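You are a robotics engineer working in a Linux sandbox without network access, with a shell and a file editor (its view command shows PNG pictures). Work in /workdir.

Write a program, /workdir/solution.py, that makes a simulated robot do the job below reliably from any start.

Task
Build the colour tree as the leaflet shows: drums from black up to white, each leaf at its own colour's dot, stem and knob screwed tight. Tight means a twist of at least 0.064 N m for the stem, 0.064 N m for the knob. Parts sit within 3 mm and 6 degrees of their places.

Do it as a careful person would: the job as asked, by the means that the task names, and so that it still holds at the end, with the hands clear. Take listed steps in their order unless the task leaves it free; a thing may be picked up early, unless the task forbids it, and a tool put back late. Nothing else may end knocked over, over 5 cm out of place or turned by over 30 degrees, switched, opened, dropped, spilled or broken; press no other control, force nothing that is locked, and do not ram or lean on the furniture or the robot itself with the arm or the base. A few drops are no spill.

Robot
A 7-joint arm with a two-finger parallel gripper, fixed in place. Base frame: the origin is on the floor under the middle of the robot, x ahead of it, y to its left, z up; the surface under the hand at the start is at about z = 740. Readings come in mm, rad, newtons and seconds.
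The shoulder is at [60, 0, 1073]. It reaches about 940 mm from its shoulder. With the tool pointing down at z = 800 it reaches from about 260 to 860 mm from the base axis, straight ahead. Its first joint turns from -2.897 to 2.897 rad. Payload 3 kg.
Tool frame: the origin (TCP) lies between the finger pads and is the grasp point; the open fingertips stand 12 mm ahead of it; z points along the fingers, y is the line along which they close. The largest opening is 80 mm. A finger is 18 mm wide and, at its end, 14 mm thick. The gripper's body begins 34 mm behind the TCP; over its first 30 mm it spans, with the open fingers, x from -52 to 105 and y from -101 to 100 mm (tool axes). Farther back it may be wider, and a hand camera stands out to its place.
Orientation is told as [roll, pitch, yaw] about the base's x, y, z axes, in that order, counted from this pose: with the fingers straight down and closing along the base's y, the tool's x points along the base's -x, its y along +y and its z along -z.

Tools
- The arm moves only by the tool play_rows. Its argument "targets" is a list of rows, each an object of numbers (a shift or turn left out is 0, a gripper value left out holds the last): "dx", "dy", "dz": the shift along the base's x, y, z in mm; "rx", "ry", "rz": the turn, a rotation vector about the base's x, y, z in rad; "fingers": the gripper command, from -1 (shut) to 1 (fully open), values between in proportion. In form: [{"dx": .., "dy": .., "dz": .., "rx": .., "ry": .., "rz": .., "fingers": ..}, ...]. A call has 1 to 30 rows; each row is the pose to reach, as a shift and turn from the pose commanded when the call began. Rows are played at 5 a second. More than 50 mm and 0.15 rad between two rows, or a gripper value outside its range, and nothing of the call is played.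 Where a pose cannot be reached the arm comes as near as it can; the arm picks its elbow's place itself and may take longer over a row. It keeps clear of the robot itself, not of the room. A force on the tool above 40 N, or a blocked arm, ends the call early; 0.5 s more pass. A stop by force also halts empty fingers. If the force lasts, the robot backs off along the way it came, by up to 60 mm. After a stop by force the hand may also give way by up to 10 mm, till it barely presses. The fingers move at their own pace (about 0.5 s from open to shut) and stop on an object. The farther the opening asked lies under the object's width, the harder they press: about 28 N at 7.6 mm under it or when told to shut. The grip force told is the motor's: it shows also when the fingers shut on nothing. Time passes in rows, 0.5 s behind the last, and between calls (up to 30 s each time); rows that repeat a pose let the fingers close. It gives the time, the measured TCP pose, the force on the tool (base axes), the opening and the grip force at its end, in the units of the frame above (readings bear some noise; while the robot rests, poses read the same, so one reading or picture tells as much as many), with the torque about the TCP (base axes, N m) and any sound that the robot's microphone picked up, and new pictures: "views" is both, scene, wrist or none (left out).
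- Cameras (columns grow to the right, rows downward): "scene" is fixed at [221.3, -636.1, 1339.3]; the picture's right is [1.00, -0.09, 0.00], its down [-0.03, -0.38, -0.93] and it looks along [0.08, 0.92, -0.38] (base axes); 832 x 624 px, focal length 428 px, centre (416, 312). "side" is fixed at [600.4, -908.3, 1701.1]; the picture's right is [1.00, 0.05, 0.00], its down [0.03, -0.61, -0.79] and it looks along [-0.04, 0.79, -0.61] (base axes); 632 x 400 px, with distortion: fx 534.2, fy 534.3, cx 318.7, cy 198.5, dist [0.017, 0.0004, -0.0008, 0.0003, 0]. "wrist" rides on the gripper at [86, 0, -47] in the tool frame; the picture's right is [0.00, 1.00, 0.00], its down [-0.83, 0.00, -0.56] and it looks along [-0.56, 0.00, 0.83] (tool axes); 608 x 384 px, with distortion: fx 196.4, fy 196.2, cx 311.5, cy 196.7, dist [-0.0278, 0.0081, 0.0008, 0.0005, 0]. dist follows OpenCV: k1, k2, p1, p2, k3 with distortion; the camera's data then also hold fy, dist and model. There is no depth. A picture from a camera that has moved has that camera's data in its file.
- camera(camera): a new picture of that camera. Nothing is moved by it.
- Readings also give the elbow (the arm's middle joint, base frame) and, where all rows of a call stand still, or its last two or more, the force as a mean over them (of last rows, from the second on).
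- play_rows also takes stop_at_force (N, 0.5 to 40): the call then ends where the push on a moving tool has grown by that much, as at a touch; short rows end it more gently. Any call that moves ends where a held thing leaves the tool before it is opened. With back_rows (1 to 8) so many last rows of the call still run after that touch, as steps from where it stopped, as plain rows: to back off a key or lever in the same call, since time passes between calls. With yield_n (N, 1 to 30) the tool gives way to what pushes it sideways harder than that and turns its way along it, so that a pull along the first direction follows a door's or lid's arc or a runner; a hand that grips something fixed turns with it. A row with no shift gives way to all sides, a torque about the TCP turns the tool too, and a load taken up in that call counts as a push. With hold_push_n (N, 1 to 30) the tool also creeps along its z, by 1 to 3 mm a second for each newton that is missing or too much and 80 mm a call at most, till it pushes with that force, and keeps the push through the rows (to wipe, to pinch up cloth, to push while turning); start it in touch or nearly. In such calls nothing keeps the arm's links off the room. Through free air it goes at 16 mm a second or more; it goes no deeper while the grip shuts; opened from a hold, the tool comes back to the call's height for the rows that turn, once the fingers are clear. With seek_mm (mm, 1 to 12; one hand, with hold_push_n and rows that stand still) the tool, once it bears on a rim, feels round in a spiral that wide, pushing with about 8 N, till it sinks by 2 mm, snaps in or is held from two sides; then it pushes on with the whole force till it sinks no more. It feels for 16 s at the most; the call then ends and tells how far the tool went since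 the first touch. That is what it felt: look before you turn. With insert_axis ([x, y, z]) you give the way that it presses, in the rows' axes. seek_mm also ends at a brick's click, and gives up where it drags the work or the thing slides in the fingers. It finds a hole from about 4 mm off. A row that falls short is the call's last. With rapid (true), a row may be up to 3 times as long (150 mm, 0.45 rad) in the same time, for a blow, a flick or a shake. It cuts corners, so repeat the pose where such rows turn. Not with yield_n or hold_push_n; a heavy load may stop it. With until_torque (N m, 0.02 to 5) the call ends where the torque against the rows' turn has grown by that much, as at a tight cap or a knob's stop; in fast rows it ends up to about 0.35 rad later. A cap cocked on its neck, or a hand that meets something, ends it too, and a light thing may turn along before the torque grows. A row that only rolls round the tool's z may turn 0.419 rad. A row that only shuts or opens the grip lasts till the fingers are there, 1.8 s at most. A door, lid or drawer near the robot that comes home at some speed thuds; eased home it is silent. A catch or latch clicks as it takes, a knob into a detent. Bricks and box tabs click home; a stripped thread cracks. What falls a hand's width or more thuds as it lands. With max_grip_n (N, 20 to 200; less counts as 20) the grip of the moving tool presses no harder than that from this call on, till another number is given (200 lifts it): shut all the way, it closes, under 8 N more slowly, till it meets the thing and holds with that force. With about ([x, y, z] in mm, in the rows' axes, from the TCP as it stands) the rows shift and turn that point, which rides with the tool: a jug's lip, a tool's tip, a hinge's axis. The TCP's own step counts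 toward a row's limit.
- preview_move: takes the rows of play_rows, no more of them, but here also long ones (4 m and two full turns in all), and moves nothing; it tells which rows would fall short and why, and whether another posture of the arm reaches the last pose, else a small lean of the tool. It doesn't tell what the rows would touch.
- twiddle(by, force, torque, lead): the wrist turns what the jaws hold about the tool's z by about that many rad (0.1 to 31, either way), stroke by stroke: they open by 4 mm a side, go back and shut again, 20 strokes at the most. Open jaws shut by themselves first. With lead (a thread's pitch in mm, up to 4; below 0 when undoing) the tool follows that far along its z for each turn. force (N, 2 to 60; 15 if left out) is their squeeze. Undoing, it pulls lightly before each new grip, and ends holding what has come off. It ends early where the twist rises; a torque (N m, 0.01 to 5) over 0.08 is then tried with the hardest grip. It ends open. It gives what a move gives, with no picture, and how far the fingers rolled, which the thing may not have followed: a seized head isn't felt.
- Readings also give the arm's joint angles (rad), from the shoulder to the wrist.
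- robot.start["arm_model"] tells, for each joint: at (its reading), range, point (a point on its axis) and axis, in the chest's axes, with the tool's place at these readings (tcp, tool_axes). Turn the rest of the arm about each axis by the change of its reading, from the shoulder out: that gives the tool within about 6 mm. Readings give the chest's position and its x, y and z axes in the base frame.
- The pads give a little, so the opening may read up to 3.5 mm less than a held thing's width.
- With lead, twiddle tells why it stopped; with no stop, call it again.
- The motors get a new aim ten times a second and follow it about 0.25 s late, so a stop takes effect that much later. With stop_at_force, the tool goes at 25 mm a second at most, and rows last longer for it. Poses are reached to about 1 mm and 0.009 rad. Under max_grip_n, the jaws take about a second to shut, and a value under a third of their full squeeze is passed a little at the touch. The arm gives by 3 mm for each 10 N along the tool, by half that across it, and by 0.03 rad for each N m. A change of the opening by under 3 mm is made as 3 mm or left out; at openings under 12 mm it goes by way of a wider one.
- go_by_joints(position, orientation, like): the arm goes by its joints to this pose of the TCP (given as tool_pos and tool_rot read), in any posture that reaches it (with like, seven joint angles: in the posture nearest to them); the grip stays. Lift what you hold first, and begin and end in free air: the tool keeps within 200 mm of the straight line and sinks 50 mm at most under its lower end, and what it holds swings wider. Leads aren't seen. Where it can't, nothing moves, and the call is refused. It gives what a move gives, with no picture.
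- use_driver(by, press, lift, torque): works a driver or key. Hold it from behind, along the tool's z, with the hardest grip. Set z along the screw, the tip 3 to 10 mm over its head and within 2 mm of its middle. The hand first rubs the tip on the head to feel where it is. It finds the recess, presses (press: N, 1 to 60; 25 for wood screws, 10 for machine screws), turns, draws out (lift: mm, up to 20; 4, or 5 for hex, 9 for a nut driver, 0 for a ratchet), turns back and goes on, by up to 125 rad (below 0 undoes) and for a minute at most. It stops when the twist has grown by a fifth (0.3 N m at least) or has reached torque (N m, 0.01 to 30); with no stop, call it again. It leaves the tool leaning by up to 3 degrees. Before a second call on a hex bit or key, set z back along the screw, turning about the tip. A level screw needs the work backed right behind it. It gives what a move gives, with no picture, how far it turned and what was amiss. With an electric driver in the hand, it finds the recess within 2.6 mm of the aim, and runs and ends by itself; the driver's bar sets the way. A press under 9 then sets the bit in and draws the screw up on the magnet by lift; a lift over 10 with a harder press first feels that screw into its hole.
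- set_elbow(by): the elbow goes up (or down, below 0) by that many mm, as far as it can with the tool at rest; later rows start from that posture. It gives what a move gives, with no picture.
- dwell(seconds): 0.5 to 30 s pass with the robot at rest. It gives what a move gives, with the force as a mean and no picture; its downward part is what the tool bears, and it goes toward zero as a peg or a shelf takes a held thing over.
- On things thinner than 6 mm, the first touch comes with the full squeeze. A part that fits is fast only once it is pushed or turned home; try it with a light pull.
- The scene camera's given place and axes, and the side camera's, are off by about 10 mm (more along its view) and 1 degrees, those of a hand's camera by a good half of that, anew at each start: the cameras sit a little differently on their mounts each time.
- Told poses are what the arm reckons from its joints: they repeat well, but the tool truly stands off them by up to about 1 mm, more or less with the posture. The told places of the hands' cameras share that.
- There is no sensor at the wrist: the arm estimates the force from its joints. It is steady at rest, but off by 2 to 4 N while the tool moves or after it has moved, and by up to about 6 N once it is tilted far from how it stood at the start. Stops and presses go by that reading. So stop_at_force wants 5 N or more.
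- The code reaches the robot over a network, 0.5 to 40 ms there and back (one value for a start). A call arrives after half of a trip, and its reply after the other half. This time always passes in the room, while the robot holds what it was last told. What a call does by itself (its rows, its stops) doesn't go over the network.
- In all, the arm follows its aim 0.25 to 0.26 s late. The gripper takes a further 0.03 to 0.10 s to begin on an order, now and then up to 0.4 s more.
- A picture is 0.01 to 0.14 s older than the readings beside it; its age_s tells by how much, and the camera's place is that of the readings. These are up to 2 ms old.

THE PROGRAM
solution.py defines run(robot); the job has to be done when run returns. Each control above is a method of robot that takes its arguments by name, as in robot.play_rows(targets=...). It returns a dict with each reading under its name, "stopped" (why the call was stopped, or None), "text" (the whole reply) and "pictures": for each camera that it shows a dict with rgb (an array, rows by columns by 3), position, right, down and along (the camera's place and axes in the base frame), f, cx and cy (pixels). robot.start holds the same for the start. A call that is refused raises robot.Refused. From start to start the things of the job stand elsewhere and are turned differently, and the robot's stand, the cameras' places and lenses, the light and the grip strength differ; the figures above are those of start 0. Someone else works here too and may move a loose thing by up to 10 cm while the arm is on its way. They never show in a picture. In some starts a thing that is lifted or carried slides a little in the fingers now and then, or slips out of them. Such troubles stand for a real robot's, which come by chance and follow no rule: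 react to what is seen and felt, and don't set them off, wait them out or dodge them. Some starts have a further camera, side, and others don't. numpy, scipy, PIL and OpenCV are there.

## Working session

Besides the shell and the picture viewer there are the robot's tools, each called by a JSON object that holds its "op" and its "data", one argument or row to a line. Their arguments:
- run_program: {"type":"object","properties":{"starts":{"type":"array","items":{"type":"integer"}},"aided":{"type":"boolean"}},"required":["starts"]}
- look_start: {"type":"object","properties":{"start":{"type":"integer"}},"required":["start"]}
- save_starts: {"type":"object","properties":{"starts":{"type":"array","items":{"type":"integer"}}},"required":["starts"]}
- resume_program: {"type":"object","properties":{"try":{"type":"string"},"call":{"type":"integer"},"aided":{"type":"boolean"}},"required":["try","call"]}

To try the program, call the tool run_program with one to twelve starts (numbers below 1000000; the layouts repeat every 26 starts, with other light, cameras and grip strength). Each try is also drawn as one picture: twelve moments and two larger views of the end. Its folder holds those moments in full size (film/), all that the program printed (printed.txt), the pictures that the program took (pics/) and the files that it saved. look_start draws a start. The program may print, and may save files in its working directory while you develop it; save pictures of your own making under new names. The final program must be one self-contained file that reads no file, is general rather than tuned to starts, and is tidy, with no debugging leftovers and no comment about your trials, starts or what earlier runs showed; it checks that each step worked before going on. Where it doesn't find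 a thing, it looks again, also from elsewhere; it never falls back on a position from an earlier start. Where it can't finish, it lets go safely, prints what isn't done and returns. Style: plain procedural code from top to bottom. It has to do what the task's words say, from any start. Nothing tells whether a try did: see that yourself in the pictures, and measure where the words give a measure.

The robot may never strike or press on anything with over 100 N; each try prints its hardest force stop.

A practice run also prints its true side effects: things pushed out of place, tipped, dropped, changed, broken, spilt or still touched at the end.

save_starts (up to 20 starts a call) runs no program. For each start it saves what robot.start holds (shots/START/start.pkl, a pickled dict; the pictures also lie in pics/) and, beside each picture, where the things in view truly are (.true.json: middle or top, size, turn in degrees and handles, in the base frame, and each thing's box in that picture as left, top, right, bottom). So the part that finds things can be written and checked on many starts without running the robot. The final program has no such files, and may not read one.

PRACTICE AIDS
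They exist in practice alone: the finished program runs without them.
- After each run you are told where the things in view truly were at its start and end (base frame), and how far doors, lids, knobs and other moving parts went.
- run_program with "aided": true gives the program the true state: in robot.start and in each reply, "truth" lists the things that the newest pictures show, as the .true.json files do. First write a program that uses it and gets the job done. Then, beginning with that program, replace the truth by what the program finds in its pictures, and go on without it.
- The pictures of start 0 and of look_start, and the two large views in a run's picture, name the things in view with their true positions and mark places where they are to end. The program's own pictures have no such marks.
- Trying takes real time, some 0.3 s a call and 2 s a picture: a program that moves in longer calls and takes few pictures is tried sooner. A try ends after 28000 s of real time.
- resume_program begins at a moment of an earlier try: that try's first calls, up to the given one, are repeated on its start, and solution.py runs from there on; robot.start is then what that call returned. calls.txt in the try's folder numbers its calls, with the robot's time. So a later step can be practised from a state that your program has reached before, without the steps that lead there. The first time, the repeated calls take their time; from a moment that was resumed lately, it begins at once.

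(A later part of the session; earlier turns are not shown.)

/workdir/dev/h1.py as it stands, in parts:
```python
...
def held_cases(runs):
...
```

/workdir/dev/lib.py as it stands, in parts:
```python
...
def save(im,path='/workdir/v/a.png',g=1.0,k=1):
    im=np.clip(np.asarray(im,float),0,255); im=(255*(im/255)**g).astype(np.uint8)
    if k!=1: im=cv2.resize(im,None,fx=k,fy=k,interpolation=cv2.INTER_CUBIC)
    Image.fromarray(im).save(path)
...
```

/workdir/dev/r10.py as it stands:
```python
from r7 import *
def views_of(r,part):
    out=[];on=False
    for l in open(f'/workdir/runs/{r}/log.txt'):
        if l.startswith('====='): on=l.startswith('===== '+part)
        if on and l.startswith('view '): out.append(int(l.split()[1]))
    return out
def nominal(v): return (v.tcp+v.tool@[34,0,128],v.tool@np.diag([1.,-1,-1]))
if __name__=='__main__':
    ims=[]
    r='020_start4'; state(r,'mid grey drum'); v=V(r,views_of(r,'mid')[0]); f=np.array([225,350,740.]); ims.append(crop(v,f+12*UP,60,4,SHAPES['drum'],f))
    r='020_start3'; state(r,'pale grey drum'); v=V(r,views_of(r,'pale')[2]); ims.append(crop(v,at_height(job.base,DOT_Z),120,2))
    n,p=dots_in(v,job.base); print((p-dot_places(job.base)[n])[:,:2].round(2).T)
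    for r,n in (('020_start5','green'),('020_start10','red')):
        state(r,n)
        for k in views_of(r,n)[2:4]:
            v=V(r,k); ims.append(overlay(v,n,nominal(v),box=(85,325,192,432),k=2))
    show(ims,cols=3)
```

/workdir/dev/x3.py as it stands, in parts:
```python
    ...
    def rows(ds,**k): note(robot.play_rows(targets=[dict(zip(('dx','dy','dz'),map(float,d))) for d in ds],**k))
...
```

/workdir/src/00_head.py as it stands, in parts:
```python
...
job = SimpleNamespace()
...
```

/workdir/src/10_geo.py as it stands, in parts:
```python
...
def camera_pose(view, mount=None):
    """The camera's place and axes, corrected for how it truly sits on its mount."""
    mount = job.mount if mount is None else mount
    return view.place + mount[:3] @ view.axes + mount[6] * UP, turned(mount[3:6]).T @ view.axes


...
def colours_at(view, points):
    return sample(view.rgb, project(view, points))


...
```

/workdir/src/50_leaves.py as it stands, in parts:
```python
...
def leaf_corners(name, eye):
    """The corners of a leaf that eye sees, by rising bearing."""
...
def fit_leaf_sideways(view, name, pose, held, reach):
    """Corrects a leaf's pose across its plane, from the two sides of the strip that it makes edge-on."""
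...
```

```bash
cd /workdir && cat src/50_leaves.py src/60_room.py
```

```text
# ---------------------------------------------------------------- seeing the leaves
# A standing leaf is (x, y, angle): its straight edge and the way its stepped edge faces.

def hue_and_saturation(rgb):
    """Of colours as they would look in a light where the table has its usual colour."""
    balanced = (np.asarray(rgb) * np.array([150, 118, 82]) / job.table_colour / 255).astype(np.float32)
    hsv = cv2.cvtColor(balanced.reshape(1, -1, 3), cv2.COLOR_RGB2HSV).reshape(balanced.shape)
    return np.radians(hsv[..., 0]), hsv[..., 1] * np.clip(hsv[..., 2] / 0.12, 0, 1)


def likeness(name, hue, saturation):
    """How much colours look like the leaf of that name, from 0 to 1."""
    to_others = np.array([wrap(other - job.hues[name]) for key, other in job.hues.items() if key != name])
    off = wrap(hue - job.hues[name])
    gap = np.where(off > 0, to_others[to_others > 0].min(), -to_others[to_others < 0].max())
    least = 0.15 + 0.42 * np.exp(-(wrap(hue - np.radians(30)) / np.radians(25)) ** 2)
    return np.exp(-(off / (0.5 * gap)) ** 4) * np.clip((saturation - least) / 0.15, 0, 1)


def colour_volume(views, points, names):
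    """For each name, the share of the views in which each point has that leaf's colour."""
    total, count = np.zeros((len(names),) + points.shape[:-1], np.float32), 0.0
    for view in views:
        distance = np.linalg.norm(points - view.place, axis=-1)
        seen = in_sight(view, points) * np.minimum(1, (300 / distance) ** 2)
        hue, saturation = hue_and_saturation(colours_at(view, points))
        total += [likeness(name, hue, saturation) * seen for name in names]
        count = count + seen
    return total / (count + 0.2 * len(views))


def match_leaf(views, name, middle, floor=RACK_FLOOR):
    """The standing leaf near middle that best explains the views' colours: (score, leaf)."""
    step, widths = 2.0, np.array(LEAVES[name][:1] + LEAVES[name][:4]) * CELL
    depths = np.array([1, 12, 36, 60, 84])
    weights = np.array([4.0, 1.0, 1.0, 0.7, 0.4])
    grid = level_grid(at_height(middle, floor + LEAF_HEIGHT), 90, step)
    volume = colour_volume(views, grid - depths[:, None, None, None] * UP, [name])[0]
    offsets = level_grid(np.zeros(3), 60, step)
    best = (-1.0, None)
    for angle in np.arange(120) * np.pi / 60:
        along, across = offsets @ heading(angle) + 40, offsets @ heading(angle + np.pi / 2)
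        score = 0
        for layer, width, weight in zip(volume, widths, weights):
            on = np.exp(-(across / 2) ** 2) * np.clip(np.minimum(along, width - along) / 2 + 0.5, 0, 1)
            near = (np.abs(across) < 9) & (along > -14) & (along < width + 14)
            kernel = on / on.sum() - 0.7 * near / near.sum()
            score = score + weight * cv2.filter2D(layer, -1, kernel.astype(np.float32), borderType=cv2.BORDER_CONSTANT)
        peak = np.unravel_index(score.argmax(), score.shape)
        if score[peak] > best[0]:
            best = (score[peak], np.array([*(grid[peak] - 40 * heading(angle))[:2], angle]))
    return best[0] / weights.sum(), best[1]


def slots_apart(leaf, other):
    """How many slots of one rack other stands to the left of leaf, or None if they don't share one."""
    shift = at_height(other, 0) - at_height(leaf, 0)
    along, across = shift @ heading(leaf[2]), shift @ heading(leaf[2] + np.pi / 2)
    count = int(round(across / RACK_PITCH))
    parallel = abs(wrap(other[2] - leaf[2])) < 0.14 and abs(along) < 7 + 0.07 * abs(across)
    return count if parallel and abs(across - count * RACK_PITCH) < 5 and abs(count) < 5 else None


def rack_slot(rack, number):
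    """The pose of a leaf in that slot of a rack, which is given as the pose of its slot 0."""
    return np.array([*(rack[:2] + number * RACK_PITCH * heading(rack[2] + np.pi / 2)[:2]), rack[2]])


def top_edge(leaf, name, top=RACK_FLOOR + LEAF_HEIGHT):
    return at_height(leaf, top) + np.arange(4, LEAVES[name][0] * CELL - 3, 2.0)[:, None] * heading(leaf[2])


def find_leaves(views, names):
    """Where the named leaves stand. Clear ones give the racks, whose other slots are then tried."""
    grid = level_grid(at_height(job.base, RACK_FLOOR + LEAF_HEIGHT), 560, 4.0)
    volumes = colour_volume(views, grid - np.array([2, 30])[:, None, None, None] * UP, names).mean(1)
    loose = {}
    for name, volume in zip(names, volumes):
        volume = blurred(volume, 3) - 0.7 * blurred(volume, 9)
        peaks = (volume == cv2.dilate(volume, np.ones((25, 25)))) & (volume >= 0.6 * volume.max())
        likely = grid[peaks][np.argsort(-volume[peaks])[:2]]
        loose[name] = max((match_leaf(views, name, p) for p in likely), key=lambda match: match[0])
    found, free = {}, []
    for seed in sorted(loose, key=lambda name: -loose[name][0]):
        if seed in found:
            continue
        numbers = {name: slots_apart(loose[seed][1], loose[name][1]) for name in loose if name not in found}
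        numbers = {name: k for name, k in numbers.items() if k or name == seed}
        if len(numbers) < 2:
            continue

        def misfit(rack):
            errors = np.array([rack_slot(rack, k) - loose[name][1] for name, k in numbers.items()])
            return np.r_[errors[:, :2].ravel(), 50 * wrap(errors[:, 2])]

        rack = least_squares(misfit, loose[seed][1]).x
        found.update({name: rack_slot(rack, k) for name, k in numbers.items()})
        free += [rack_slot(rack, k) for k in range(max(numbers.values()) - 4, min(numbers.values()) + 5)
                 if k not in numbers.values()]
    for name in [name for name in names if name not in found]:
        options = free + [loose[name][1]]
        scores = [colour_volume(views, top_edge(leaf, name) - UP, [name]).mean() for leaf in options]
        scores[-1] *= 0.4 if free else 1
        trace('leaf', name, np.array(scores))
        if max(scores) > 0.04:
            found[name] = options[int(np.argmax(scores))]
    return found


# A leaf's full pose is (corner, axes): the outer lower corner of its foot, and as columns the
# ways toward its stepped edge, through its thickness and toward its top.

def leaf_pose(leaf, floor, tilt=0.0):
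    """The full pose of a leaf that stands on floor, leaning outward by tilt."""
    along, across = heading(leaf[2]), heading(leaf[2] + np.pi / 2)
    return at_height(leaf, floor) + FOOT_LENGTH * along, turned(across * tilt) @ np.array([along, across, UP]).T


def leaf_boxes(name):
    """The rows and the foot of a leaf as (left, bottom, right, top), counted from its corner."""
    rows = [(-FOOT_LENGTH, LEAF_HEIGHT - ROW * (k + 1), cells * CELL - FOOT_LENGTH, LEAF_HEIGHT - ROW * k)
            for k, cells in enumerate(LEAVES[name])]
    return np.array(rows + [(-FOOT_LENGTH, 0, 0, LEAF_HEIGHT - 5 * ROW)])


def bearing(eye, points):
    """The angle from straight down toward the straight edge, at which eye sees points of a leaf."""
    return np.arctan2(eye[0] - points[..., 0], eye[2] - points[..., -1])


def pierce(name, eye, bearings):
    """The points at which sight lines in a leaf's plane enter it and leave it."""
    ways = -np.stack([np.sin(bearings), np.zeros_like(bearings), np.cos(bearings)], -1)
    t = (leaf_boxes(name).reshape(-1, 2, 2) - eye[::2]) / (ways[:, None, None, ::2] + 1e-9)
    enter, leave = t.min(2).max(2), t.max(2).min(2)
    hit = enter <= leave
    enter, leave = np.where(hit, enter, 400).min(1), np.where(hit, leave, 0).max(1)
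    return [eye * [1, 0, 1] + ways * depth[:, None] for depth in (enter, leave)]


def leaf_corners(name, eye):
    """The corners of a leaf that eye sees, by rising bearing."""
    boxes = leaf_boxes(name)
    corners = np.unique(np.concatenate([boxes[:1, [0, 3]], boxes[:, [2, 1]], boxes[:, [2, 3]]]), axis=0)
    corners = corners[np.argsort(bearing(eye, corners))]
    met = [pierce(name, eye, bearing(eye, corners) + off)[0][:, ::2] for off in (-0.002, 0.002)]
    return corners[np.min([np.linalg.norm(m - corners, axis=1) for m in met], 0) < 4]


def fit_leaf_sideways(view, name, pose, held, reach):
    """Corrects a leaf's pose across its plane, from the two sides of the strip that it makes edge-on."""
    corner, axes = pose
    eye = (camera_pose(view)[0] - corner) @ axes
    ends = bearing(eye, leaf_corners(name, eye)[[0, -1]])
    bearings = np.linspace(ends[0] + 0.015, ends[1] - 0.03, 70)
    near, far = pierce(name, eye, bearings)
    used = (np.linalg.norm(near - eye, axis=1) < 300) & (near[:, 2] > (-1 if held else 25))
    near, far = near[used], far[used]
    nearer = np.linalg.norm(near - eye, axis=1) / np.linalg.norm(far - eye, axis=1)
    ticks = np.arange(-2 * reach - 6, 2 * reach + 6, 0.2)
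    edges = edge_strength(view, corner + near @ axes.T, np.tile(axes[:, 1], (len(near), 1)), ticks)
    lever = (1 - near[:, 2] / LEAF_HEIGHT) if held else (near[:, 0] + 34) / 51
    offsets, turns = np.meshgrid(np.arange(-reach, reach, 0.15) * (0.4 if held else 1), np.arange(-reach, reach, 0.15))
    middle = offsets[..., None] + turns[..., None] * lever
    rows = np.broadcast_to(np.arange(len(near)), middle.shape)
    score = 0
    for side in (-1, 1):
        edge = middle + side * LEAF_HALF
        edge = side * np.maximum(side * edge, side * (eye[1] + (edge - eye[1]) * nearer))
        score = score + map_coordinates(edges, [rows, (edge - ticks[0]) / 0.2], order=1).mean(2) / 2
    peak = np.unravel_index(score.argmax(), score.shape)
    offset, turn = offsets[peak], turns[peak]
    if held:
        return (corner + axes[:, 1] * (offset + turn), axes @ turned([turn / LEAF_HEIGHT, 0, 0])), score[peak]
    return (corner + axes[:, 1] * (offset + turn * 34 / 51), axes @ turned([0, 0, turn / 51])), score[peak]


def fit_leaf_lengthwise(view, name, pose, held, reach):
    """Corrects a leaf's pose within its plane, from where its corners cross the strip."""
    corner, axes = pose
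    eye = (camera_pose(view)[0] - corner) @ axes
    corners = leaf_corners(name, eye)
    ends, step = bearing(eye, corners[[0, -1]]), 0.001
    bearings = np.arange(ends[0] - 0.2, ends[1] + 0.2, step)
    near = pierce(name, eye, np.clip(bearings, ends[0] + 0.002, ends[1] - 0.002))[0]
    depth = np.minimum(np.linalg.norm((near - eye)[:, ::2], axis=1), 250)
    points = eye * [1, 0, 1] - depth[:, None] * np.stack([np.sin(bearings), 0 * bearings, np.cos(bearings)], -1)
    points = corner + (points[:, None] + np.outer([-0.9, 0, 0.9], [0, 1, 0])) @ axes.T
    line = colours_at(view, points).mean(1)
    slope = np.linalg.norm(gaussian_filter1d(line, 3, axis=0, order=1), axis=1) * 5
    edges = slope / (slope + 0.1 * np.linalg.norm(gaussian_filter1d(line, 8, axis=0), axis=1) + 3)
    edges *= project(view, points[:, 1])[:, 1] < view.rgb.shape[0] - 40
    clues = [0.5 * edges] * len(corners)
    for end, inward in ((0, 1), (-1, -1)):
        inside = inward * (bearings - ends[end])
        own = np.median(line[(inside > 0.04) & (inside < 0.12)], 0)
        alike = np.exp(-np.sum((tint(line) - tint(own)) ** 2, axis=1) / 0.13 ** 2)
        alike = gaussian_filter1d(alike * np.minimum(1, 2.2 * line.sum(1) / (own.sum() + 1)), 8)
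        clues[end] = edges * (0.3 + 2 * np.clip(np.roll(alike, -16 * inward) - np.roll(alike, 16 * inward), 0, 1))
    slides = np.arange(-3, 12.1, 0.5) if held else [0.0]
    tilts = np.arange(-0.1, 0.101, 0.005) if held else [0.0]
    shift, slide, tilt = np.meshgrid(np.arange(-reach, reach, 0.2), slides, tilts)
    pivot = np.array([-34.0, LEAF_HEIGHT - 8])
    score = -0.06 * np.log1p((slide / 1.2) ** 2 + (tilt / 0.012) ** 2) - 0.002 * shift ** 2 * held
    for point, clue in zip(corners, clues):
        if held or point[1] > 25:
            x, z = point - pivot
            moved = np.stack([point[0] + shift + tilt * z, point[1] - slide - tilt * x], -1)
            score = score + np.interp(bearing(eye, moved), bearings, clue)
    peak = np.unravel_index(score.argmax(), score.shape)
    trace('lengthwise', name, shift[peak], slide[peak], tilt[peak], score[peak])
    pivot = np.array([pivot[0], 0, pivot[1]])
    new_axes = axes @ turned([0, tilt[peak], 0])
    return (corner + axes @ (pivot + [shift[peak], 0, -slide[peak]]) - new_axes @ pivot, new_axes), score[peak]


def fit_leaf(view, name, pose, held):
    """A leaf's pose from an edge-on view, and how clearly its sides and its corners show."""
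    pose, _ = fit_leaf_sideways(view, name, pose, held, 7.0)
    pose, corners = fit_leaf_lengthwise(view, name, pose, held, 9.0)
    pose, sides = fit_leaf_sideways(view, name, pose, held, 2.0)
    return pose, sides, corners


def colour_name(view, name, pose, names):
    """Which of the named leaves the top edge of a leaf at that pose looks most like."""
    spots = [(x - FOOT_LENGTH, 0, LEAF_HEIGHT) for x in np.arange(6, LEAVES[name][0] * CELL - 4, 2.0)]
    hue, saturation = hue_and_saturation(np.median(colours_at(view, pose[0] + spots @ pose[1].T), 0))
    return min(names, key=lambda key: abs(wrap(job.hues[key] - hue))) if saturation > 0.2 else None


# ---------------------------------------------------------------- what stands where

def place_of(name):
    """Where a leaf belongs in the base."""
    angle = job.base[2] + DOT_ANGLES[list(DOTS).index(name)]
    return np.array([*(job.base[:2] + SLOT_START * heading(angle)[:2]), angle])


def grip_point(leaf, z=LEAF_GRIP):
    return at_height(leaf, z) + FOOT_LENGTH / 2 * heading(leaf[2])


def rack_of(name):
    """The names of the leaves that came in the same rack, with their slots counted from this one."""
    numbers = {other: slots_apart(job.home[name], job.home[other]) for other in job.home}
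    return {other: number for other, number in numbers.items() if number is not None}


def obstacles(but=()):
    """Points on the upper rims of all that stands on the table, but the named things."""
    ring = heading(np.arange(12) * np.pi / 6)
    points = [at_height(job.base, BASE_TOP) + (BASE_RADIUS + 3) * heading(np.arange(60) * np.pi / 30),
              job.walls + 30 * UP]
    for name, foot in job.parts.items():
        if name not in but and (name not in job.done or name == 'stem'):
            points += [foot + radius * ring + height * UP for radius, height in SHAPES[KINDS[name]]]
    if 'stem' not in but:
        points.append([at_height(job.base if 'stem' in job.done else job.parts['stem'], STEM_TIP)])
    if DRUMS[0] in job.done and 'stem' not in but:
        points.append(at_height(job.base, STACK_TOP) + 20 * ring)
    for name, slot in job.slots.items():
        if name not in but:
            points += [at_height(rack_slot(slot, side), RACK_TOP) + np.linspace(-6, 74, 7)[:, None] * heading(slot[2])
                       for side in (-0.5, 0, 0.5)]
        if name in job.done or name not in but:
            corner, axes = leaf_pose(place_of(name), SLOT_FLOOR) if name in job.done else leaf_pose(slot, RACK_FLOOR)
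            points += [corner + np.array([(x, 0, top) for x in np.arange(right, left - 1, -CELL)]) @ axes.T
                       for left, _, right, top in leaf_boxes(name)[:4]]
    return np.concatenate(points)


def clearance(p, attitude, opening, points):
    """The least gap between the hand, on its way down to that pose, and the table or the points."""
    balls = [(0, side * (opening / 2 + out), z, radius) for side in (-1, 1)
             for out, z, radius in ((7, 3, 10), (11, -14, 13))]
    balls += [(0, y, z, 28) for y in range(-76, 77, 19) for z in (-59, -90)]
    balls += [(88, 0, -52, 22), (55, 0, -72, 14), (-34, 0, -56, 18), (0, 0, -135, 52), (0, 0, -200, 70)]
    balls = np.array(balls, float)
    middles = p + balls[:, :3] @ tool_axes(np.asarray(attitude, float)).T
    between = middles[:, None] - points
    between[..., 2] = np.maximum(between[..., 2], 0)
    gaps = np.linalg.norm(between, axis=2).min(1) - balls[:, 3]
    return min(gaps[:4].min() + 8, gaps[4:].min(), (middles[4:, 2] - balls[4:, 3]).min() - TABLE)


def roomiest_attitude(p, opening, but, pitches):
    """The attitude in which the hand reaches p with most room round it, upright if that will do."""
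    points = obstacles(but)
    points = points[np.linalg.norm((points - p)[:, :2], axis=1) < 260]
    points = np.concatenate([points, np.zeros((1, 3))])
    options = [(azimuth(p) + turn, pitch, 0) for pitch in pitches for turn in np.arange(-11, 13) * np.pi / 12]

    def merit(attitude):
        spare = min(spare_reach(p, attitude), spare_reach(at_height(p, CLEAR), attitude))
        return (min(clearance(p, attitude, opening, points), 18) + 3 * min(spare - SPARE, 0)
                - 12 * abs(attitude[1]) - 3 * (attitude[1] != 0) - abs(wrap(attitude[0] - azimuth(p) - 0.4)))

    attitude = max(options, key=merit)
    trace('attitude', np.array(attitude), clearance(p, attitude, opening, points), spare_reach(p, attitude))
    return within_wrist_range(attitude, p)


def take_stock(views=()):
    """Looks over the table and notes where the parts that are still needed stand."""
    views = list(views) + survey()
    names = [name for name in KINDS if name not in job.done]
    job.parts.update(find_round_parts(views, names))
    leaves = find_leaves(views, [name for name in LEAVES if name not in job.done])
    job.home = {**leaves, **job.home}
    for name, leaf in leaves.items():
        job.slots.update({other: rack_slot(leaf, number) for other, number in rack_of(name).items()})
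    job.slots.update(leaves)
    job.views, job.walls = views, large_things(views)
    trace('stock', job.parts, job.slots)
```

```bash
cd /workdir && cat src/70_rounds.py src/80_planting.py dev/dbg.py dev/x6.py
```

```text
# ---------------------------------------------------------------- handling the round parts

def holding(width):
    return abs(job.opening - width) < 0.5 + 0.15 * width


def sight_round(name, view, reach):
    """Corrects a round part's place from a close view; tells whether it is there."""
    foot, score = fit_round([view], job.parts[name], KINDS[name], reach)
    foot, score = fit_round([view], foot, KINDS[name], 2.4)
    trace('sight', name, foot, foot - job.parts[name], score)
    if score > 0.14:
        job.parts[name] = foot
    return score > 0.14


def pick_round(name):
    """Takes a round part off the table; job.held is then its foot in the tool's frame."""
    height, width = GRIPS[KINDS[name]]
    opening = min(width + 22, 80)
    pitches = [0.0] if name == 'stem' else np.arange(-8, 9) * 0.09
    for _ in range(4):
        if name not in job.parts:
            take_stock()
            continue
        attitude = roomiest_attitude(job.parts[name] + height * UP, opening, [name], pitches)
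        view = look_from(at_height(job.parts[name], CLEAR), attitude, clear=CLEAR, opening=80)
        there = sight_round(name, view, 9.0)
        if there:
            move(job.parts[name] + (height + 36) * UP, attitude, step=30, rest=2, opening=opening, picture=True)
            there = sight_round(name, snapshot(), 4.0)
        if there:
            grip = job.parts[name] + (height + 4 * abs(attitude[1])) * UP
            move(grip + 26 * UP, attitude)
            there = not move(grip, attitude, step=5, rest=2, stop_at_force=8)
        if there:
            set_fingers(0)
            job.held, job.pitch = (job.parts[name] - job.tcp) @ job.tool * [1, 0, 1], attitude[1]
            trace('held', name, job.held, job.opening)
            if holding(width):
                move(job.tcp + 25 * UP, attitude, step=8)
                move(at_height(job.tcp, HIGH - 40 if name == 'stem' else CLEAR), attitude)
                if holding(width):
                    return
        set_fingers(opening)
        take_stock()
    raise Stuck(f'the {name} could not be picked up')


def check_base(view):
    """Makes sure of the base's pose, and looks for it anew if it isn't where it was."""
    if update_base(view):
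        return True
    score, base = search_base(view, job.base, 150)
    if score > 1.2:
        job.base, base = base, job.base
        if update_base(view):
            return True
        job.base = base
    return False


def over_middle(z, attitude, x=0.0, y=0.0, tilt=0.0):
    """The tool's pose that has the held part's foot at height z, so far off the base's middle."""
    along, across = heading(attitude[0]), heading(attitude[0] + np.pi / 2)
    tool = turned(-tilt * along) @ tool_axes(attitude)
    return at_height(job.base, z) + x * along + y * across - tool @ job.held, tool


def foot_in_hand():
    return job.tcp + job.tool @ job.held


def sight_held_round(name, view):
    """Measures how a round part lies in the fingers."""
    foot = view.tcp + view.tool @ job.held
    if name == 'stem':
        foot, score = fit_stem_end(view, foot)
    else:
        foot, score = fit_round([view], fit_round([view], foot, KINDS[name], 6.0)[0], KINDS[name], 1.6)
    trace('in hand', name, (foot - view.tcp) @ view.tool, job.held, score)
    if score > 0.1:
        job.held = (foot - view.tcp) @ view.tool


def thread_on(name, rim, through, bottom):
    """Lowers the held part onto the base's axis from above rim, to bottom at most.

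    The part first touches rim off its middle, which tells whether it has slid in the fingers.
    It is on once its foot gets below the height through. Where it bears on an edge before that,
    it is tilted and swept across till its low side catches, and then righted.
    """
    width, way = GRIPS[KINDS[name]][1], 1 if name == 'stem' else -1
    attitude = roomiest_attitude(over_middle(bottom, job.attitude)[0], width + 12, [name, 'stem'], [job.pitch])
    if travel(over_middle(rim + 22, attitude)[0], attitude, max(job.tcp[2], CLEAR + 10)):
        return False
    for x in (0, 0, 1.5, -1.5, 3, -3):
        go(over_middle(rim + 20, attitude), step=10, rest=2, picture=True)
        if not holding(width):
            return False
        view = snapshot()
        check_base(view)
        go(over_middle(rim + 16, attitude, 0, 10), step=10)
        if go(over_middle(rim - 6, attitude, 0, 10), step=4, stop_at_force=6) and holding(width):
            trace('slid', name, foot_in_hand()[2] - rim)
            job.held = job.held + (rim - foot_in_hand()[2]) * UP @ job.tool
        go(over_middle(rim + 4, attitude, 0, 10), step=5)
        sight_held_round(name, view)
        go(over_middle(rim + 4, attitude, x), step=5, rest=1)
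        for sweep in range(3):
            go(over_middle(bottom, attitude, x), step=3, stop_at_force=6)
            z = foot_in_hand()[2]
            trace('felt', name, x, z, job.reply['ft_force'], bool(job.reply['stopped']))
            if z < through or not holding(width):
                return holding(width)
            if sweep < 2:
                play([over_middle(z + up, attitude, x, way * y, tilt) for y, up, tilt in SWEEP])
    return False


def let_go(opening):
    set_fingers(opening)
    move(job.tcp + 20 * UP, step=10)
    move(at_height(job.tcp, max(CLEAR, job.tcp[2])))


def screw_tight(name):
    """Turns the held part till it bears the tightening twist."""
    for _ in range(5):
        note(job.robot.twiddle(by=31, force=20, torque=TWIST, lead=1.0))
        brief('twiddle')
        if 'rose to the torque' in job.reply['text']:
            return True
    return False


def set_down_nearer(name):
    """Stands the held part on the freest spot near the robot."""
    spots = level_grid(at_height(job.base, TABLE), 300, 10.0).reshape(-1, 3)
    spots = spots[np.abs(np.linalg.norm((spots - SHOULDER)[:, :2], axis=1) - 560) < 150]
    gaps = np.linalg.norm((spots[:, None] - obstacles([name]))[..., :2], axis=2).min(1)
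    gaps[np.linalg.norm(spots - at_height(job.base, TABLE), axis=1) < BASE_RADIUS] = 0
    gaps[covered(job.views, spots) > 0.4] = 0
    spot = spots[np.argmax(np.minimum(gaps, 110) - 0.05 * np.linalg.norm(spots - job.parts[name], axis=1))]
    attitude = roomiest_attitude(spot - job.tool @ job.held, 50, [name], [job.pitch])
    p = spot - tool_axes(attitude) @ job.held
    travel(p + 15 * UP, attitude, CLEAR)
    move(p - 4 * UP, attitude, step=3, stop_at_force=6)
    job.parts[name] = at_height(job.tcp + job.tool @ job.held, TABLE)
    let_go(job.opening + 20)


def fit_stem():
    pick_round('stem')
    job.held[2] -= 8
    return thread_on('stem', BASE_TOP, BASE_TOP - 5, BASE_TOP - 12) and screw_tight('stem')


def fit_drum(name):
    pick_round(name)
    return thread_on(name, STEM_TIP, STEM_SHOULDER - 8, STEM_TIP - 48)


def fit_crown():
    pick_round('crown')
    return thread_on('crown', STEM_TIP, STACK_TOP + 4, STACK_TOP - 3)


def fit_knob():
    pick_round('knob')
    if job.pitch:
        set_down_nearer('knob')
        pick_round('knob')
    return thread_on('knob', STEM_TIP, STEM_TIP - 2, STEM_SHOULDER) and screw_tight('knob')


# ---------------------------------------------------------------- handling the leaves

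def facing(leaf):
    """The attitude in which the camera looks at a leaf's stepped edge."""
    return within_wrist_range((leaf[2] + np.pi, 0, 0), grip_point(leaf))


def sight_leaf(name):
    """Corrects a leaf's place from above it; tells whether it is there."""
    for _ in range(3):
        leaf = job.slots[name]
        view = look_from(grip_point(leaf, LEAF_GRIP + 41), facing(leaf), clear=CLEAR, opening=30)
        pose, sides, corners = fit_leaf(view, name, leaf_pose(leaf, RACK_FLOOR), False)
        seen = np.array([*(pose[0] - FOOT_LENGTH * pose[1][:, 0])[:2], np.arctan2(pose[1][1, 0], pose[1][0, 0])])
        trace('leaf', name, seen, seen - leaf, sides, corners, colour_name(view, name, pose, LEAVES))
        if sides < 0.3 or colour_name(view, name, pose, rack_of(name)) != name:
            return False
        job.slots[name] = seen
        if apart(seen, leaf) < 4 and abs(wrap(seen[2] - leaf[2])) < 0.04:
            return True
    return False


def grip_leaf(name, z=LEAF_GRIP):
    """Shuts the fingers on a leaf in its rack; job.held is then its pose in the tool's frame."""
    if not sight_leaf(name):
        return False
    leaf = job.slots[name]
    move(grip_point(leaf, LEAF_GRIP + 22), facing(leaf), opening=20)
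    if not move(grip_point(leaf, z), facing(leaf), step=5, rest=2, stop_at_force=8):
        set_fingers(0)
        corner, axes = leaf_pose(leaf, RACK_FLOOR)
        job.held = ((corner - job.tcp) @ job.tool * [1, 0, 1], np.diag([1.0, -1.0, -1.0]))
        if holding(2 * LEAF_HALF):
            return True
    let_go(20)
    return False


def rack_paths(start, plans, pivots):
    """Poses of a gripped leaf's middle as it turns its rack about pivots and drives it, by turns."""
    poses = [np.tile(start, (len(plans), 1))]
    for stage in range(3):
        turn, share, drive = plans[:, 3 * stage:3 * stage + 3].T
        x, y, angle = poses[-1].T
        pivot = pivots * np.clip(share, 0, 1)
        for t in (0.25, 0.5, 0.75, 1):
            new = angle + t * turn
            poses.append(np.stack([x + pivot * (np.sin(new) - np.sin(angle)),
                                   y + pivot * (np.cos(angle) - np.cos(new)), new], 1))
        x, y, angle = poses[-1].T
        poses += [np.stack([x - t * drive * np.sin(angle), y + t * drive * np.cos(angle), angle], 1)
                  for t in (1 / 3, 2 / 3, 1)]
    return np.stack(poses, 1)


def plan_steering(handle):
    """A way to slide a rack by one of its leaves, so that all in it are in reach, near its home."""
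    rack = rack_of(handle)
    middle = RACK_PITCH * (min(rack.values()) + max(rack.values())) / 2
    start, home = ([*grip_point(leaf)[:2], leaf[2]] for leaf in (job.slots[handle], job.home[handle]))
    left = RACK_PITCH * np.array([number for name, number in rack.items() if name not in job.done])
    points = obstacles(rack)
    points = points[(np.linalg.norm(points[:, :2] - start[:2], axis=1) < 300) & (points[:, 2] < STACK_TOP - 30)]
    weights = np.where(points[:, 2] < BASE_TOP - 1, 1.0, 6.0)

    def cost(plans):
        paths = rack_paths(start, plans, middle)
        places, along, across = paths * [1, 1, 0], heading(paths[..., 2]), heading(paths[..., 2] + np.pi / 2)
        centres = places + middle * across
        gaps = np.maximum(np.abs(along @ points.T - np.sum(centres * along, 2)[..., None]) - 42,
                          np.abs(across @ points.T - np.sum(centres * across, 2)[..., None]) - 96)
        contact = (np.maximum(5 - gaps, 0) * weights).max(2)
        reach = np.linalg.norm((places - SHOULDER)[..., :2], axis=2).max(1)
        ends = np.linalg.norm((places[:, -1:] + left[:, None] * across[:, -1:] - SHOULDER)[..., :2], axis=2).max(1)
        away = np.linalg.norm(centres[:, -1] - at_height(home, 0) - middle * heading(home[2] + np.pi / 2), axis=1)
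        length = np.linalg.norm(np.diff(paths, axis=1) * [1, 1, 95], axis=2).sum(1)
        return (contact.max(1) + contact.mean(1) + 5 * np.maximum(reach - 790, 0) + 5 * np.maximum(ends - 776, 0)
                + 0.3 * np.hypot(away, 95 * wrap(paths[:, -1, 2] - home[2])) + 0.04 * length)

    chance = np.random.default_rng(0)
    spread = np.tile([0.5, 0.6, 50], 3)
    plans = np.tile([0, 0.5, 0], 3) + chance.normal(size=(1500, 9)) * spread
    for _ in range(25):
        best = plans[np.argsort(cost(plans))[:40]]
        spread = spread * 0.85
        plans = np.concatenate([best, np.repeat(best, 10, 0) + chance.normal(size=(400, 9)) * spread * 0.5])
    trace('plan', handle, best[0], cost(best[:1]))
    return rack_paths(start, best[:1], middle)[0]


def steer_rack(handle):
    """Slides a rack over the table by one of its leaves."""
    if not grip_leaf(handle, LEAF_GRIP - 8):
        return False
    z, yaw, angle = job.aim[0][2], facing(job.slots[handle])[0], job.slots[handle][2]
    for x, y, new in plan_steering(handle)[1:]:
        if move(np.array([x, y, z]), (yaw + new - angle, 0, 0), step=6, swing=0.05, stop_at_force=15):
            break
    angle = job.attitude[0] + np.pi
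    leaf = np.array([*(job.tcp - FOOT_LENGTH / 2 * heading(angle))[:2], angle])
    job.slots.update({name: rack_slot(leaf, number) for name, number in rack_of(handle).items()})
    let_go(20)
    return True


def pick_leaf(name):
    """Draws a leaf out of its rack. A rack out of reach is first slid nearer, and later back."""
    def spare(other):
        return spare_reach(grip_point(job.slots[other]), facing(job.slots[other]))

    returned = False
    for _ in range(6):
        if name not in job.slots:
            take_stock()
            continue
        mates = [other for other in rack_of(name) if other not in job.done]
        astray = apart(job.slots[name], job.home[name]) > 20 or abs(wrap(job.slots[name][2] - job.home[name][2])) > 0.2
        if spare(name) < SPARE:
            going = steer_rack(max(mates, key=spare))
        elif mates == [name] and astray and not returned:
            going = returned = steer_rack(name)
        else:
            going = grip_leaf(name)
            if going:
                move(job.aim[0] + 28 * UP, step=8)
                foot = job.tcp + 115 * UP - 128 * UP
                lean = turned(0.1 * (spare(name) < 50) * heading(azimuth(foot) - np.pi / 2))
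                move(foot + lean @ (128 * UP), within_wrist_range(attitude_of(lean @ job.tool), foot), step=20)
                if holding(2 * LEAF_HALF):
                    return
        if not going:
            take_stock()
    raise Stuck(f'the {name} leaf could not be picked up')


def leaf_in_hand():
    return job.tcp + job.tool @ job.held[0], job.tool @ job.held[1]


def over_slot(name, height, outward=0.0, sideways=0.0, tilt=0.0):
    """The tool's pose that has the held leaf's corner so far from the outer end of its slot's mouth."""
    corner, axes = leaf_pose(place_of(name), BASE_TOP + height, tilt)
    tool = axes @ job.held[1].T
    return corner + outward * heading(place_of(name)[2]) + sideways * axes[:, 1] - tool @ job.held[0], tool


def corner_depth():
    return BASE_TOP - leaf_in_hand()[0][2]


def sight_held_leaf(name, view):
    """Measures where the foot of the held leaf is, across its plane."""
    pose = view.tcp + view.tool @ job.held[0], view.tool @ job.held[1]
    (corner, _), sides = fit_leaf_sideways(view, name, pose, True, 4.0)
    trace('in hand', name, (corner - view.tcp) @ view.tool, sides)
    if sides > 0.3:
        job.held = ((corner - view.tcp) @ view.tool, job.held[1])


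def slip_into_slot(name, sweep, inset):
    """Sweeps the tilted leaf's corner across its slot till it drops in, then rights the leaf and seats it.

    The corner first touches the dot, which tells whether the leaf has slid in the fingers.
    """
    def spare(tilt):
        p, tool = over_slot(name, 5, 7, 0, tilt)
        return spare_reach(p, attitude_of(tool))

    tilt = next((tilt for tilt in (0.15, 0.12) if spare(tilt) > 15), 0.09)
    if go(over_slot(name, 18, 7, 0, tilt), step=15, swing=0.05):
        return False
    if not go(over_slot(name, -8, 7, 0, tilt), step=4, stop_at_force=6) or not holding(2 * LEAF_HALF):
        return False
    trace('slid', name, -corner_depth() - 0.4)
    job.held = (job.held[0] + (corner_depth() + 0.4) * UP @ job.tool, job.held[1])
    go(over_slot(name, 4, 7, 0, tilt), step=4)
    go(over_slot(name, 3, -inset, 0, tilt), step=4, rest=1)
    zigzag = zip(np.linspace(0.5, -2.5, 13), np.sin(np.arange(13) * np.pi / 4) * sweep)
    play([over_slot(name, height, -inset, side, tilt) for height, side in zigzag])
    play([over_slot(name, height, -inset, 0, tilt) for height in (-3.5, -4.5, -5.5, -6.5)], stop_at_force=6)
    trace('probe', name, corner_depth(), job.reply['ft_force'])
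    if corner_depth() < 4.5:
        return False
    play([over_slot(name, -6, 1.2, 0, t) for t in np.r_[tilt, np.linspace(tilt, 0, 8)]]
         + [over_slot(name, height, 0.5) for height in (-8, -10, -12, -14, -16, -17)], stop_at_force=8)
    trace('seat', name, corner_depth(), job.reply['ft_force'], job.attitude[1:])
    return corner_depth() > 12 and holding(2 * LEAF_HALF)


def fit_leaf_in_base(name):
    pick_leaf(name)
    p, tool = over_slot(name, 145, 10, 8)
    if travel(p, attitude_of(tool), p[2], picture=True):
        return False
    check_base(snapshot())
    for sweep, inset in ((2, 1.8), (2.5, 1.8), (3, 3), (3.5, 0.5), (4, 4)):
        go(over_slot(name, 65, 12, 7), step=20, rest=2, picture=True)
        if not holding(2 * LEAF_HALF):
            return False
        view = snapshot()
        check_base(view)
        sight_held_leaf(name, view)
        if slip_into_slot(name, sweep, inset):
            return True
        move(job.tcp + 18 * UP, step=5)
    return False


import pickle as _pk
np.set_printoptions(suppress=True, linewidth=200)
_log=open('log.txt','w')
def trace(*a):
    _log.write(' '.join(str(np.round(x,3) if isinstance(x,(np.ndarray,float,np.floating)) else x) for x in a)+'\n'); _log.flush()
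_n=[0]
def keep(view):
    _n[0]+=1
    d=dict(vars(view)); d['rgb']=view.rgb.astype(np.uint8); d['truth']=job.reply.get('truth'); d['mount']=job.mount; d['base']=getattr(job,'base',None)
    _pk.dump(d,open('view%03d.pkl'%_n[0],'wb')); trace('view',_n[0])
    for t in d['truth'] or []:
        if t['name'].replace(' colour leaf','').replace(' disc','')==getattr(job,'now',None):
            q=(np.array(t['centre'])-view.tcp)@view.tool
            if 'leaf' in t['name']: q=q+[34-t['size'][0]/2+34,0,66.5]
            trace('true',job.now,t['centre'],np.round(q,1),'tilt',t['tilt'],'yaw',t['yaw'],t['foot_top_z'])
def dump_state(name='state.pkl'):
    _pk.dump({k:v for k,v in vars(job).items() if k not in ('robot','reply')},open(name,'wb'))
def load_state(path,robot):
    vars(job).update(_pk.load(open(path,'rb'))); job.robot=robot; note(robot.start)
def brief(tag):
    t=[l for l in job.reply['text'].split('\n') if not l.startswith(('chest','elbow','joint','pictures','tool_rot'))]
    trace(tag,'|','; '.join(t))

def over(name,h,lat=0,rad=0):
    a=job.base[2]+DOT_ANGLES[list(DOTS).index(name)]
    p=at_height(job.base,BASE_TOP+128+h)+(SLOT_START+34+rad)*heading(a)+lat*heading(a+np.pi/2)
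    return p,within_wrist_range((a+np.pi,0,0),p)
def foot(name,x=0):
    p,a=over(name,0); F=np.array([heading(a[0]+np.pi),heading(a[0]-np.pi/2),UP])
    return F@(job.tcp+job.tool@[x,0,128]-(p-128*UP))
def run(robot):
    job.robot, job.mount = robot, np.zeros(7)
    job.parts, job.slots, job.home, job.done = {}, {}, {}, []
    note(robot.start)
    take_stock(find_base())
    steps = [('stem', fit_stem)] + [(n, lambda n=n: fit_drum(n)) for n in DRUMS] + [(n, lambda n=n: fit_leaf_in_base(n)) for n in LEAVES] + [('crown', fit_crown), ('knob', fit_knob)]
    for name, step in steps:
        trace('=====', name, job.reply['time_s']); job.now = name; dump_state('state_%s.pkl' % name)
        for k in range(2):
            try: ok = step()
            except Stuck as e: print(e); ok = False; break
            if ok or job.opening > 2: break
            print('lost', name, job.reply['time_s']); take_stock()
        if not ok:
            print('FAILED', name, job.reply['time_s']); snapshot(); return
        let_go(job.opening + 10)
        job.done.append(name)
    look_at(at_height(job.base, 820), 300, (azimuth(job.base), 0.1, 0))
    print('done')
```

```bash
cd /workdir && cat dev/h1.py dev/h2.py dev/lib.py dev/ed.py && ls runs | tail -30 && du -sh runs && df -h . | tail -1
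```

```text
from r10 import *
import re,lib
lib.trace=lambda *a:None
def held_cases(runs):
    out=[]
    for r in runs:
        k=0;last=None
        for l in open(f'/workdir/runs/{r}/log.txt'):
            if l.startswith('view '): k=int(l.split()[1]); last=None
            if l.startswith('true'): last=l
            if l.startswith('in hand') and last:
                n=l[8:l.index('[')].strip()
                if n in LEAVES and n in last:
                    q=np.array(re.findall(r'\[([^\]]*)\]',last)[1].split(),float); tilt=int(last.split('tilt')[1].split()[0])
                    out.append((r,k,n,q,tilt))
    return out
def strip(v,name,pose,B):
    corner,axes=pose; eye=(camera_pose(v)[0]-corner)@axes; cs=leaf_corners(name,eye); ends=bearing(eye,cs[[0,-1]])
    near=pierce(name,eye,np.clip(B,ends[0]+0.002,ends[1]-0.002))[0]; depth=np.minimum(np.linalg.norm((near-eye)[:,::2],axis=1),250)
    P=eye*[1,0,1]-depth[:,None]*np.stack([np.sin(B),0*B,np.cos(B)],-1)
    P=corner+(P[:,None]+np.outer(np.linspace(-1,1,5),[0,1,0]))@axes.T
    return colours_at(v,P).mean(1),bearing(eye,cs),cs
if __name__=='__main__':
    runs=['020_start5','020_start10','021_start9','021_start7','022_start11','022_start12','022_start8','022_start1']
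    C=held_cases(runs); B=np.arange(0.12,1.2,0.0008); rows=[]
    for n in LEAVES:
        seen=set()
        for r,k,m,q,tilt in C[::-1]:
            if m!=n or r in seen: continue
            seen.add(r); v=V(r,k); job.mount=np.r_[v.mount,0][:7]
            pose=(v.tcp+v.tool@[34,0,q[2]],v.tool@np.diag([1.,-1,-1])); pose=fit_leaf_sideways(v,n,pose,True,4.)[0]
            line,b,cs=strip(v,n,pose,B); im=np.tile(255*(line/255)**0.7,(15,1,1)); im[:4]=0
            for x in b:
                i=int((x-B[0])/0.0008); im[:6,max(i-1,0):i+1]=255
            rows.append(im)
    save(np.concatenate(rows))
from h1 import *
def end_shift(v,name,pose,debug=False):
    corner,axes=pose; eye=(camera_pose(v)[0]-corner)@axes; end=leaf_corners(name,eye)[0]
    ticks=np.arange(-20,26,0.25)
    P=np.array([end[0],0,end[1]])+np.outer(-ticks,[1,0,0])
    left,mid,right=(np.log(colours_at(v,corner+(P[:,None]+np.outer(side+np.array([-0.7,0,0.7]),[0,1,0]))@axes.T).mean(1)+10) for side in (-5,0,5))
    def d(a):
        return np.linalg.norm(a-0.6*a.mean(1,keepdims=True),axis=1)
    p=np.minimum(d(mid-left),d(mid-right)); p=np.minimum(p,d(mid-(left+right)/2))
    ph=np.clip(p/P0,0,1)
    sc=np.cumsum((ph-0.5)[::-1])[::-1]
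    if debug: return ticks,np.exp([left,mid,right])-10,ph,ticks[sc.argmax()]
    return -ticks[sc.argmax()]
P0=0.2
if __name__=='__main__':
    runs=sys.argv[2:]; back=int(sys.argv[1])
    C=held_cases(runs); rows=[]; res=[]; seen=set()
    for r,k,n,q,tilt in C:
        if (r,n) in seen: continue
        seen.add((r,n)); v=V(r,k-back); job.mount=np.r_[v.mount,0][:7]
        pose=(v.tcp+v.tool@[34,0,q[2]],v.tool@np.diag([1.,-1,-1])); pose=fit_leaf_sideways(v,n,pose,True,4.)[0]
        t,cols,ph,e=end_shift(v,n,pose,True); res.append((r,n,-e,q[0]-34,tilt))
        im=np.concatenate([np.repeat(255*(np.clip(cols,0,255)/255)**0.7,6,0),np.tile(255*ph[None,:,None],(6,1,3)),np.zeros((5,len(t),3))]); im[18:,np.argmin(abs(t-e))]=(255,0,0); im[24:,80]=255
        rows.append(np.pad(im,((0,0),(0,8),(0,0))))
    for r in runs: print(r,' '.join('%s:%.1f(%.1f)'%(n[:3],e,x) for rr,n,e,x,_ in res if rr==r))
    while len(rows)%4: rows.append(rows[0]*0)
    save(np.concatenate([np.concatenate(rows[i::4]) for i in range(4)],1),k=2)
import sys, glob, pickle, json, os, time
sys.path.insert(0,'/workdir/dev')
import numpy as np
from PIL import Image
from geo import sheet, truth
np.set_printoptions(suppress=True,precision=3,linewidth=200)
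def trace(*a): print(*[np.round(x,3) if isinstance(x,(np.ndarray,float,np.floating)) else x for x in a])
for _f in sorted(glob.glob('/workdir/src/[0-9]*.py')): exec(compile(open(_f).read(),_f,'exec'))
job.mount=np.zeros(7)
def save(im,path='/workdir/v/a.png',g=1.0,k=1):
    im=np.clip(np.asarray(im,float),0,255); im=(255*(im/255)**g).astype(np.uint8)
    if k!=1: im=cv2.resize(im,None,fx=k,fy=k,interpolation=cv2.INTER_CUBIC)
    Image.fromarray(im).save(path)
def loadv(f):
    d=pickle.load(open(f,'rb')); d['rgb']=d['rgb'].astype(np.float32); return SimpleNamespace(**d)
def loadrun(r):
    vs=[loadv(f) for f in sorted(glob.glob(f'/workdir/runs/{r}/view*.pkl'))]
    m=[v for v in vs if v.base is not None]
    if m: job.mount=np.r_[m[0].mount,0][:7]; job.base=m[0].base
    return vs
def show(vs,out='/workdir/v/a.png',cols=3,scale=1): sheet([(v.rgb if hasattr(v,'rgb') else v).clip(0,255).astype(np.uint8) for v in vs],out,cols,scale)
def table_colour(vs):
    ring=at_height(job.base,TABLE)+135*heading(np.arange(90)*np.pi/45)
    job.table_colour=np.median(np.concatenate([colours_at(v,ring)[in_sight(v,ring)] for v in vs[1:6]]),0)
def truth_of(vs):
    T={}
    for v in vs:
        for t in v.truth or []: T[t['name'].replace(' colour leaf','')]=t
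    return T
R10=sorted(r for r in os.listdir('/workdir/runs') if r[:3]=='010')
def setup(r):
    vs=loadrun(r); table_colour(vs)
    dots=np.median([colours_at(v,dot_places(job.base)) for v in vs[:5]],0)
    job.hues=dict(zip(DOTS,hue_and_saturation(dots)[0])); return vs
def true_leaf(t):
    a=np.radians(t['yaw']); return np.array([*(np.array(t['centre'])-heading(a)*t['size'][0]/2)[:2],a])
def overlay(v,name,pose,box=(100,384,230,390),k=3):
    im=cv2.resize((255*(v.rgb/255)**0.7).astype(np.uint8),None,fx=k,fy=k,interpolation=cv2.INTER_CUBIC)
    eye=(camera_pose(v)[0]-pose[0])@pose[1]
    for x,z in leaf_corners(name,eye):
        for y in (-1,1):
            a,b=((project(v,pose[0]+np.array([[x,2*y,z],[x,4*y,z]])@pose[1].T)+0.5)*k-0.5)
            cv2.line(im,tuple((a*16).astype(int)),tuple((b*16).astype(int)),(255,255,255),1,cv2.LINE_AA,4)
    return im[box[0]*k:box[1]*k,box[2]*k:box[3]*k]
def sub(f,a,b,cnt=1):
    f='/workdir/'+f; s=open(f).read(); assert a in s,(f,a); open(f,'w').write(s.replace(a,b) if cnt==0 else s.replace(a,b,cnt))
def redef(f,name,text):
    """replace top-level function name by text ('' deletes)"""
    import re
    f='/workdir/'+f; s=open(f).read(); m=re.search(r'^def %s\(.*?(?=^\S|\Z)'%name,s,re.S|re.M); assert m,(f,name)
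    open(f,'w').write(s[:m.start()]+(text.strip('\n')+'\n\n\n' if text else '')+s[m.end():])
010_start38
010_start39
010_start40
010_start43
010_start47
010_start50
010_start51
010_start56
011_start38
012_start38
013_start38
014_start21
015_start2
016_start2
017_start2
018_start2
019_start2
020_start10
020_start3
020_start4
020_start5
021_start1
021_start11
021_start12
021_start7
021_start9
022_start1
022_start11
022_start12
022_start8
7.7G	runs
/dev/vda        252G  9.2G   72G  12% /
```

View /workdir/start0/pics/000_scene.png

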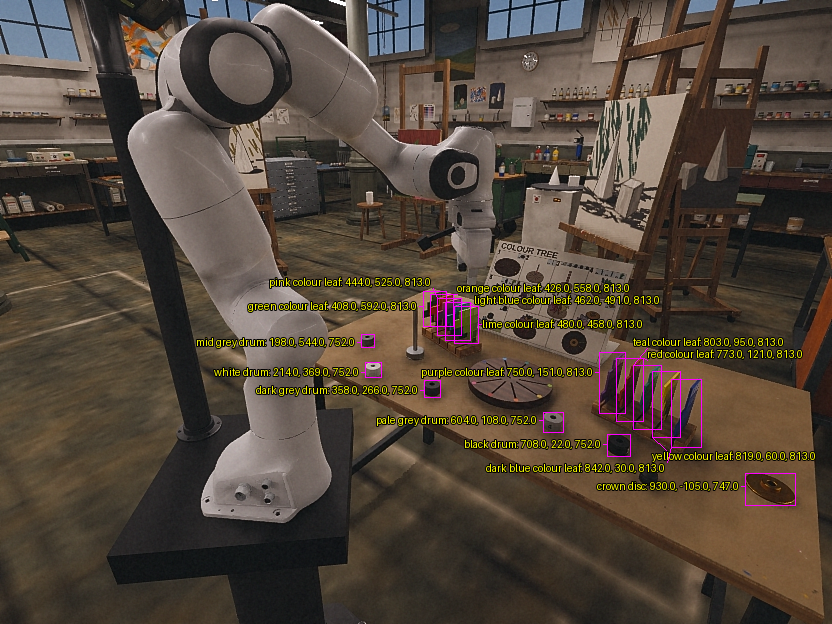

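```bash
cd /workdir && grep -h "^calibration" runs/010_*/log.txt | python3 -c "
import sys,re,numpy as np
print(sorted(round(np.hypot(float(a[0])-60,float(a[1]))) for l in sys.stdin for a in [l.split('[')[1].split()]))"
cat > dev/h3.py <<'E'
from h1 import *
def end_shift(view,name,pose,debug=False):
    corner, axes = pose
    end = leaf_corners(name, (camera_pose(view)[0] - corner) @ axes)[0]
    ticks = np.arange(-24, 24, 0.25)
    spots = np.array([end[0], 0, end[1]]) + np.outer(ticks, [1, 0, 0])
    left, strip, right = (colours_at(view, corner + (spots[:, None] + np.outer(side + np.array([-0.8, 0, 0.8]), [0, 1, 0])) @ axes.T).mean(1) for side in (-5.5, 0, 5.5))
    left, strip, right = np.sqrt([left+4, strip+4, right+4])
    D = strip-(left+right)/2
    D = D-0.5*D.mean(1,keepdims=True)
    def mean(a,lo,hi):
        return np.mean([np.roll(a,-k,0) for k in range(int(lo*4),int(hi*4))],0)
    size=np.linalg.norm(gaussian_filter1d(D,3,axis=0),axis=1)
    step=np.linalg.norm(mean(D,-2.5,0)-mean(D,0,2.5),axis=1)
    inside,outside=mean(size,-5,0),mean(size,1.5,8)
    score=step*np.clip(inside-1.5*outside,0,None)/(inside+0.2)*(np.abs(ticks)<16)
    e=ticks[score.argmax()]-0.125
    if debug: return ticks,np.array([left,strip,right])**2-4,score/score.max(),e
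    return e
if __name__=='__main__':
    runs=sys.argv[2:]; back=int(sys.argv[1])
    C=held_cases(runs); rows=[]; res=[]; seen=set()
    for r,k,n,q,tilt in C:
        if (r,n) in seen: continue
        seen.add((r,n)); v=V(r,k-back); job.mount=np.r_[v.mount,0][:7]
        pose=(v.tcp+v.tool@[34,0,q[2]],v.tool@np.diag([1.,-1,-1])); pose=fit_leaf_sideways(v,n,pose,True,4.)[0]
        t,cols,ph,e=end_shift(v,n,pose,True); res.append((r,n,e,q[0]-34,tilt))
        im=np.concatenate([np.repeat(255*(np.clip(cols,0,255)/255)**0.7,6,0),np.tile(255*ph[None,:,None],(6,1,3)),np.zeros((5,len(t),3))]); im[18:,np.argmin(abs(t-e))]=(255,0,0); im[24:,96]=255
        rows.append(np.pad(im,((0,0),(0,8),(0,0))))
    for r in runs: print(r,' '.join('%s:%.1f(%.1f)'%(n[:3],e,x) for rr,n,e,x,_ in res if rr==r))
    while len(rows)%4: rows.append(rows[0]*0)
    save(np.concatenate([np.concatenate(rows[i::4]) for i in range(4)],1),k=2)
E
cd dev && python3 h3.py 1 022_start11 022_start12 022_start8 022_start1
```

```text
[507, 521, 523, 552, 552, 555, 562, 571, 601, 651, 657, 665]
022_start11 lig:0.4(0.9) tea:1.4(0.8) gre:0.6(0.5) dar:-0.9(0.6) lim:0.6(0.0) pur:0.4(1.7) yel:2.1(-0.1) pin:0.6(0.1) red:1.9(0.0) ora:1.6(-0.2)
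022_start12 lig:0.6(1.3) tea:0.6(1.8) gre:-0.9(0.5) dar:0.9(1.3) lim:1.4(1.1) pur:0.9(0.5) yel:-0.1(0.5) pin:1.9(0.6) red:1.9(0.0) ora:1.4(1.2)
022_start8 lig:0.1(-0.1) tea:1.6(1.1) gre:-2.4(-2.4) dar:13.1(0.1) lim:1.4(0.4) pur:13.1(-1.2) yel:0.4(-0.7) pin:0.6(-0.6) red:1.4(0.3) ora:1.1(-0.3)
022_start1 lig:-0.1(-0.3) tea:0.1(0.5) gre:-0.9(0.3) dar:-6.9(-5.8)
```

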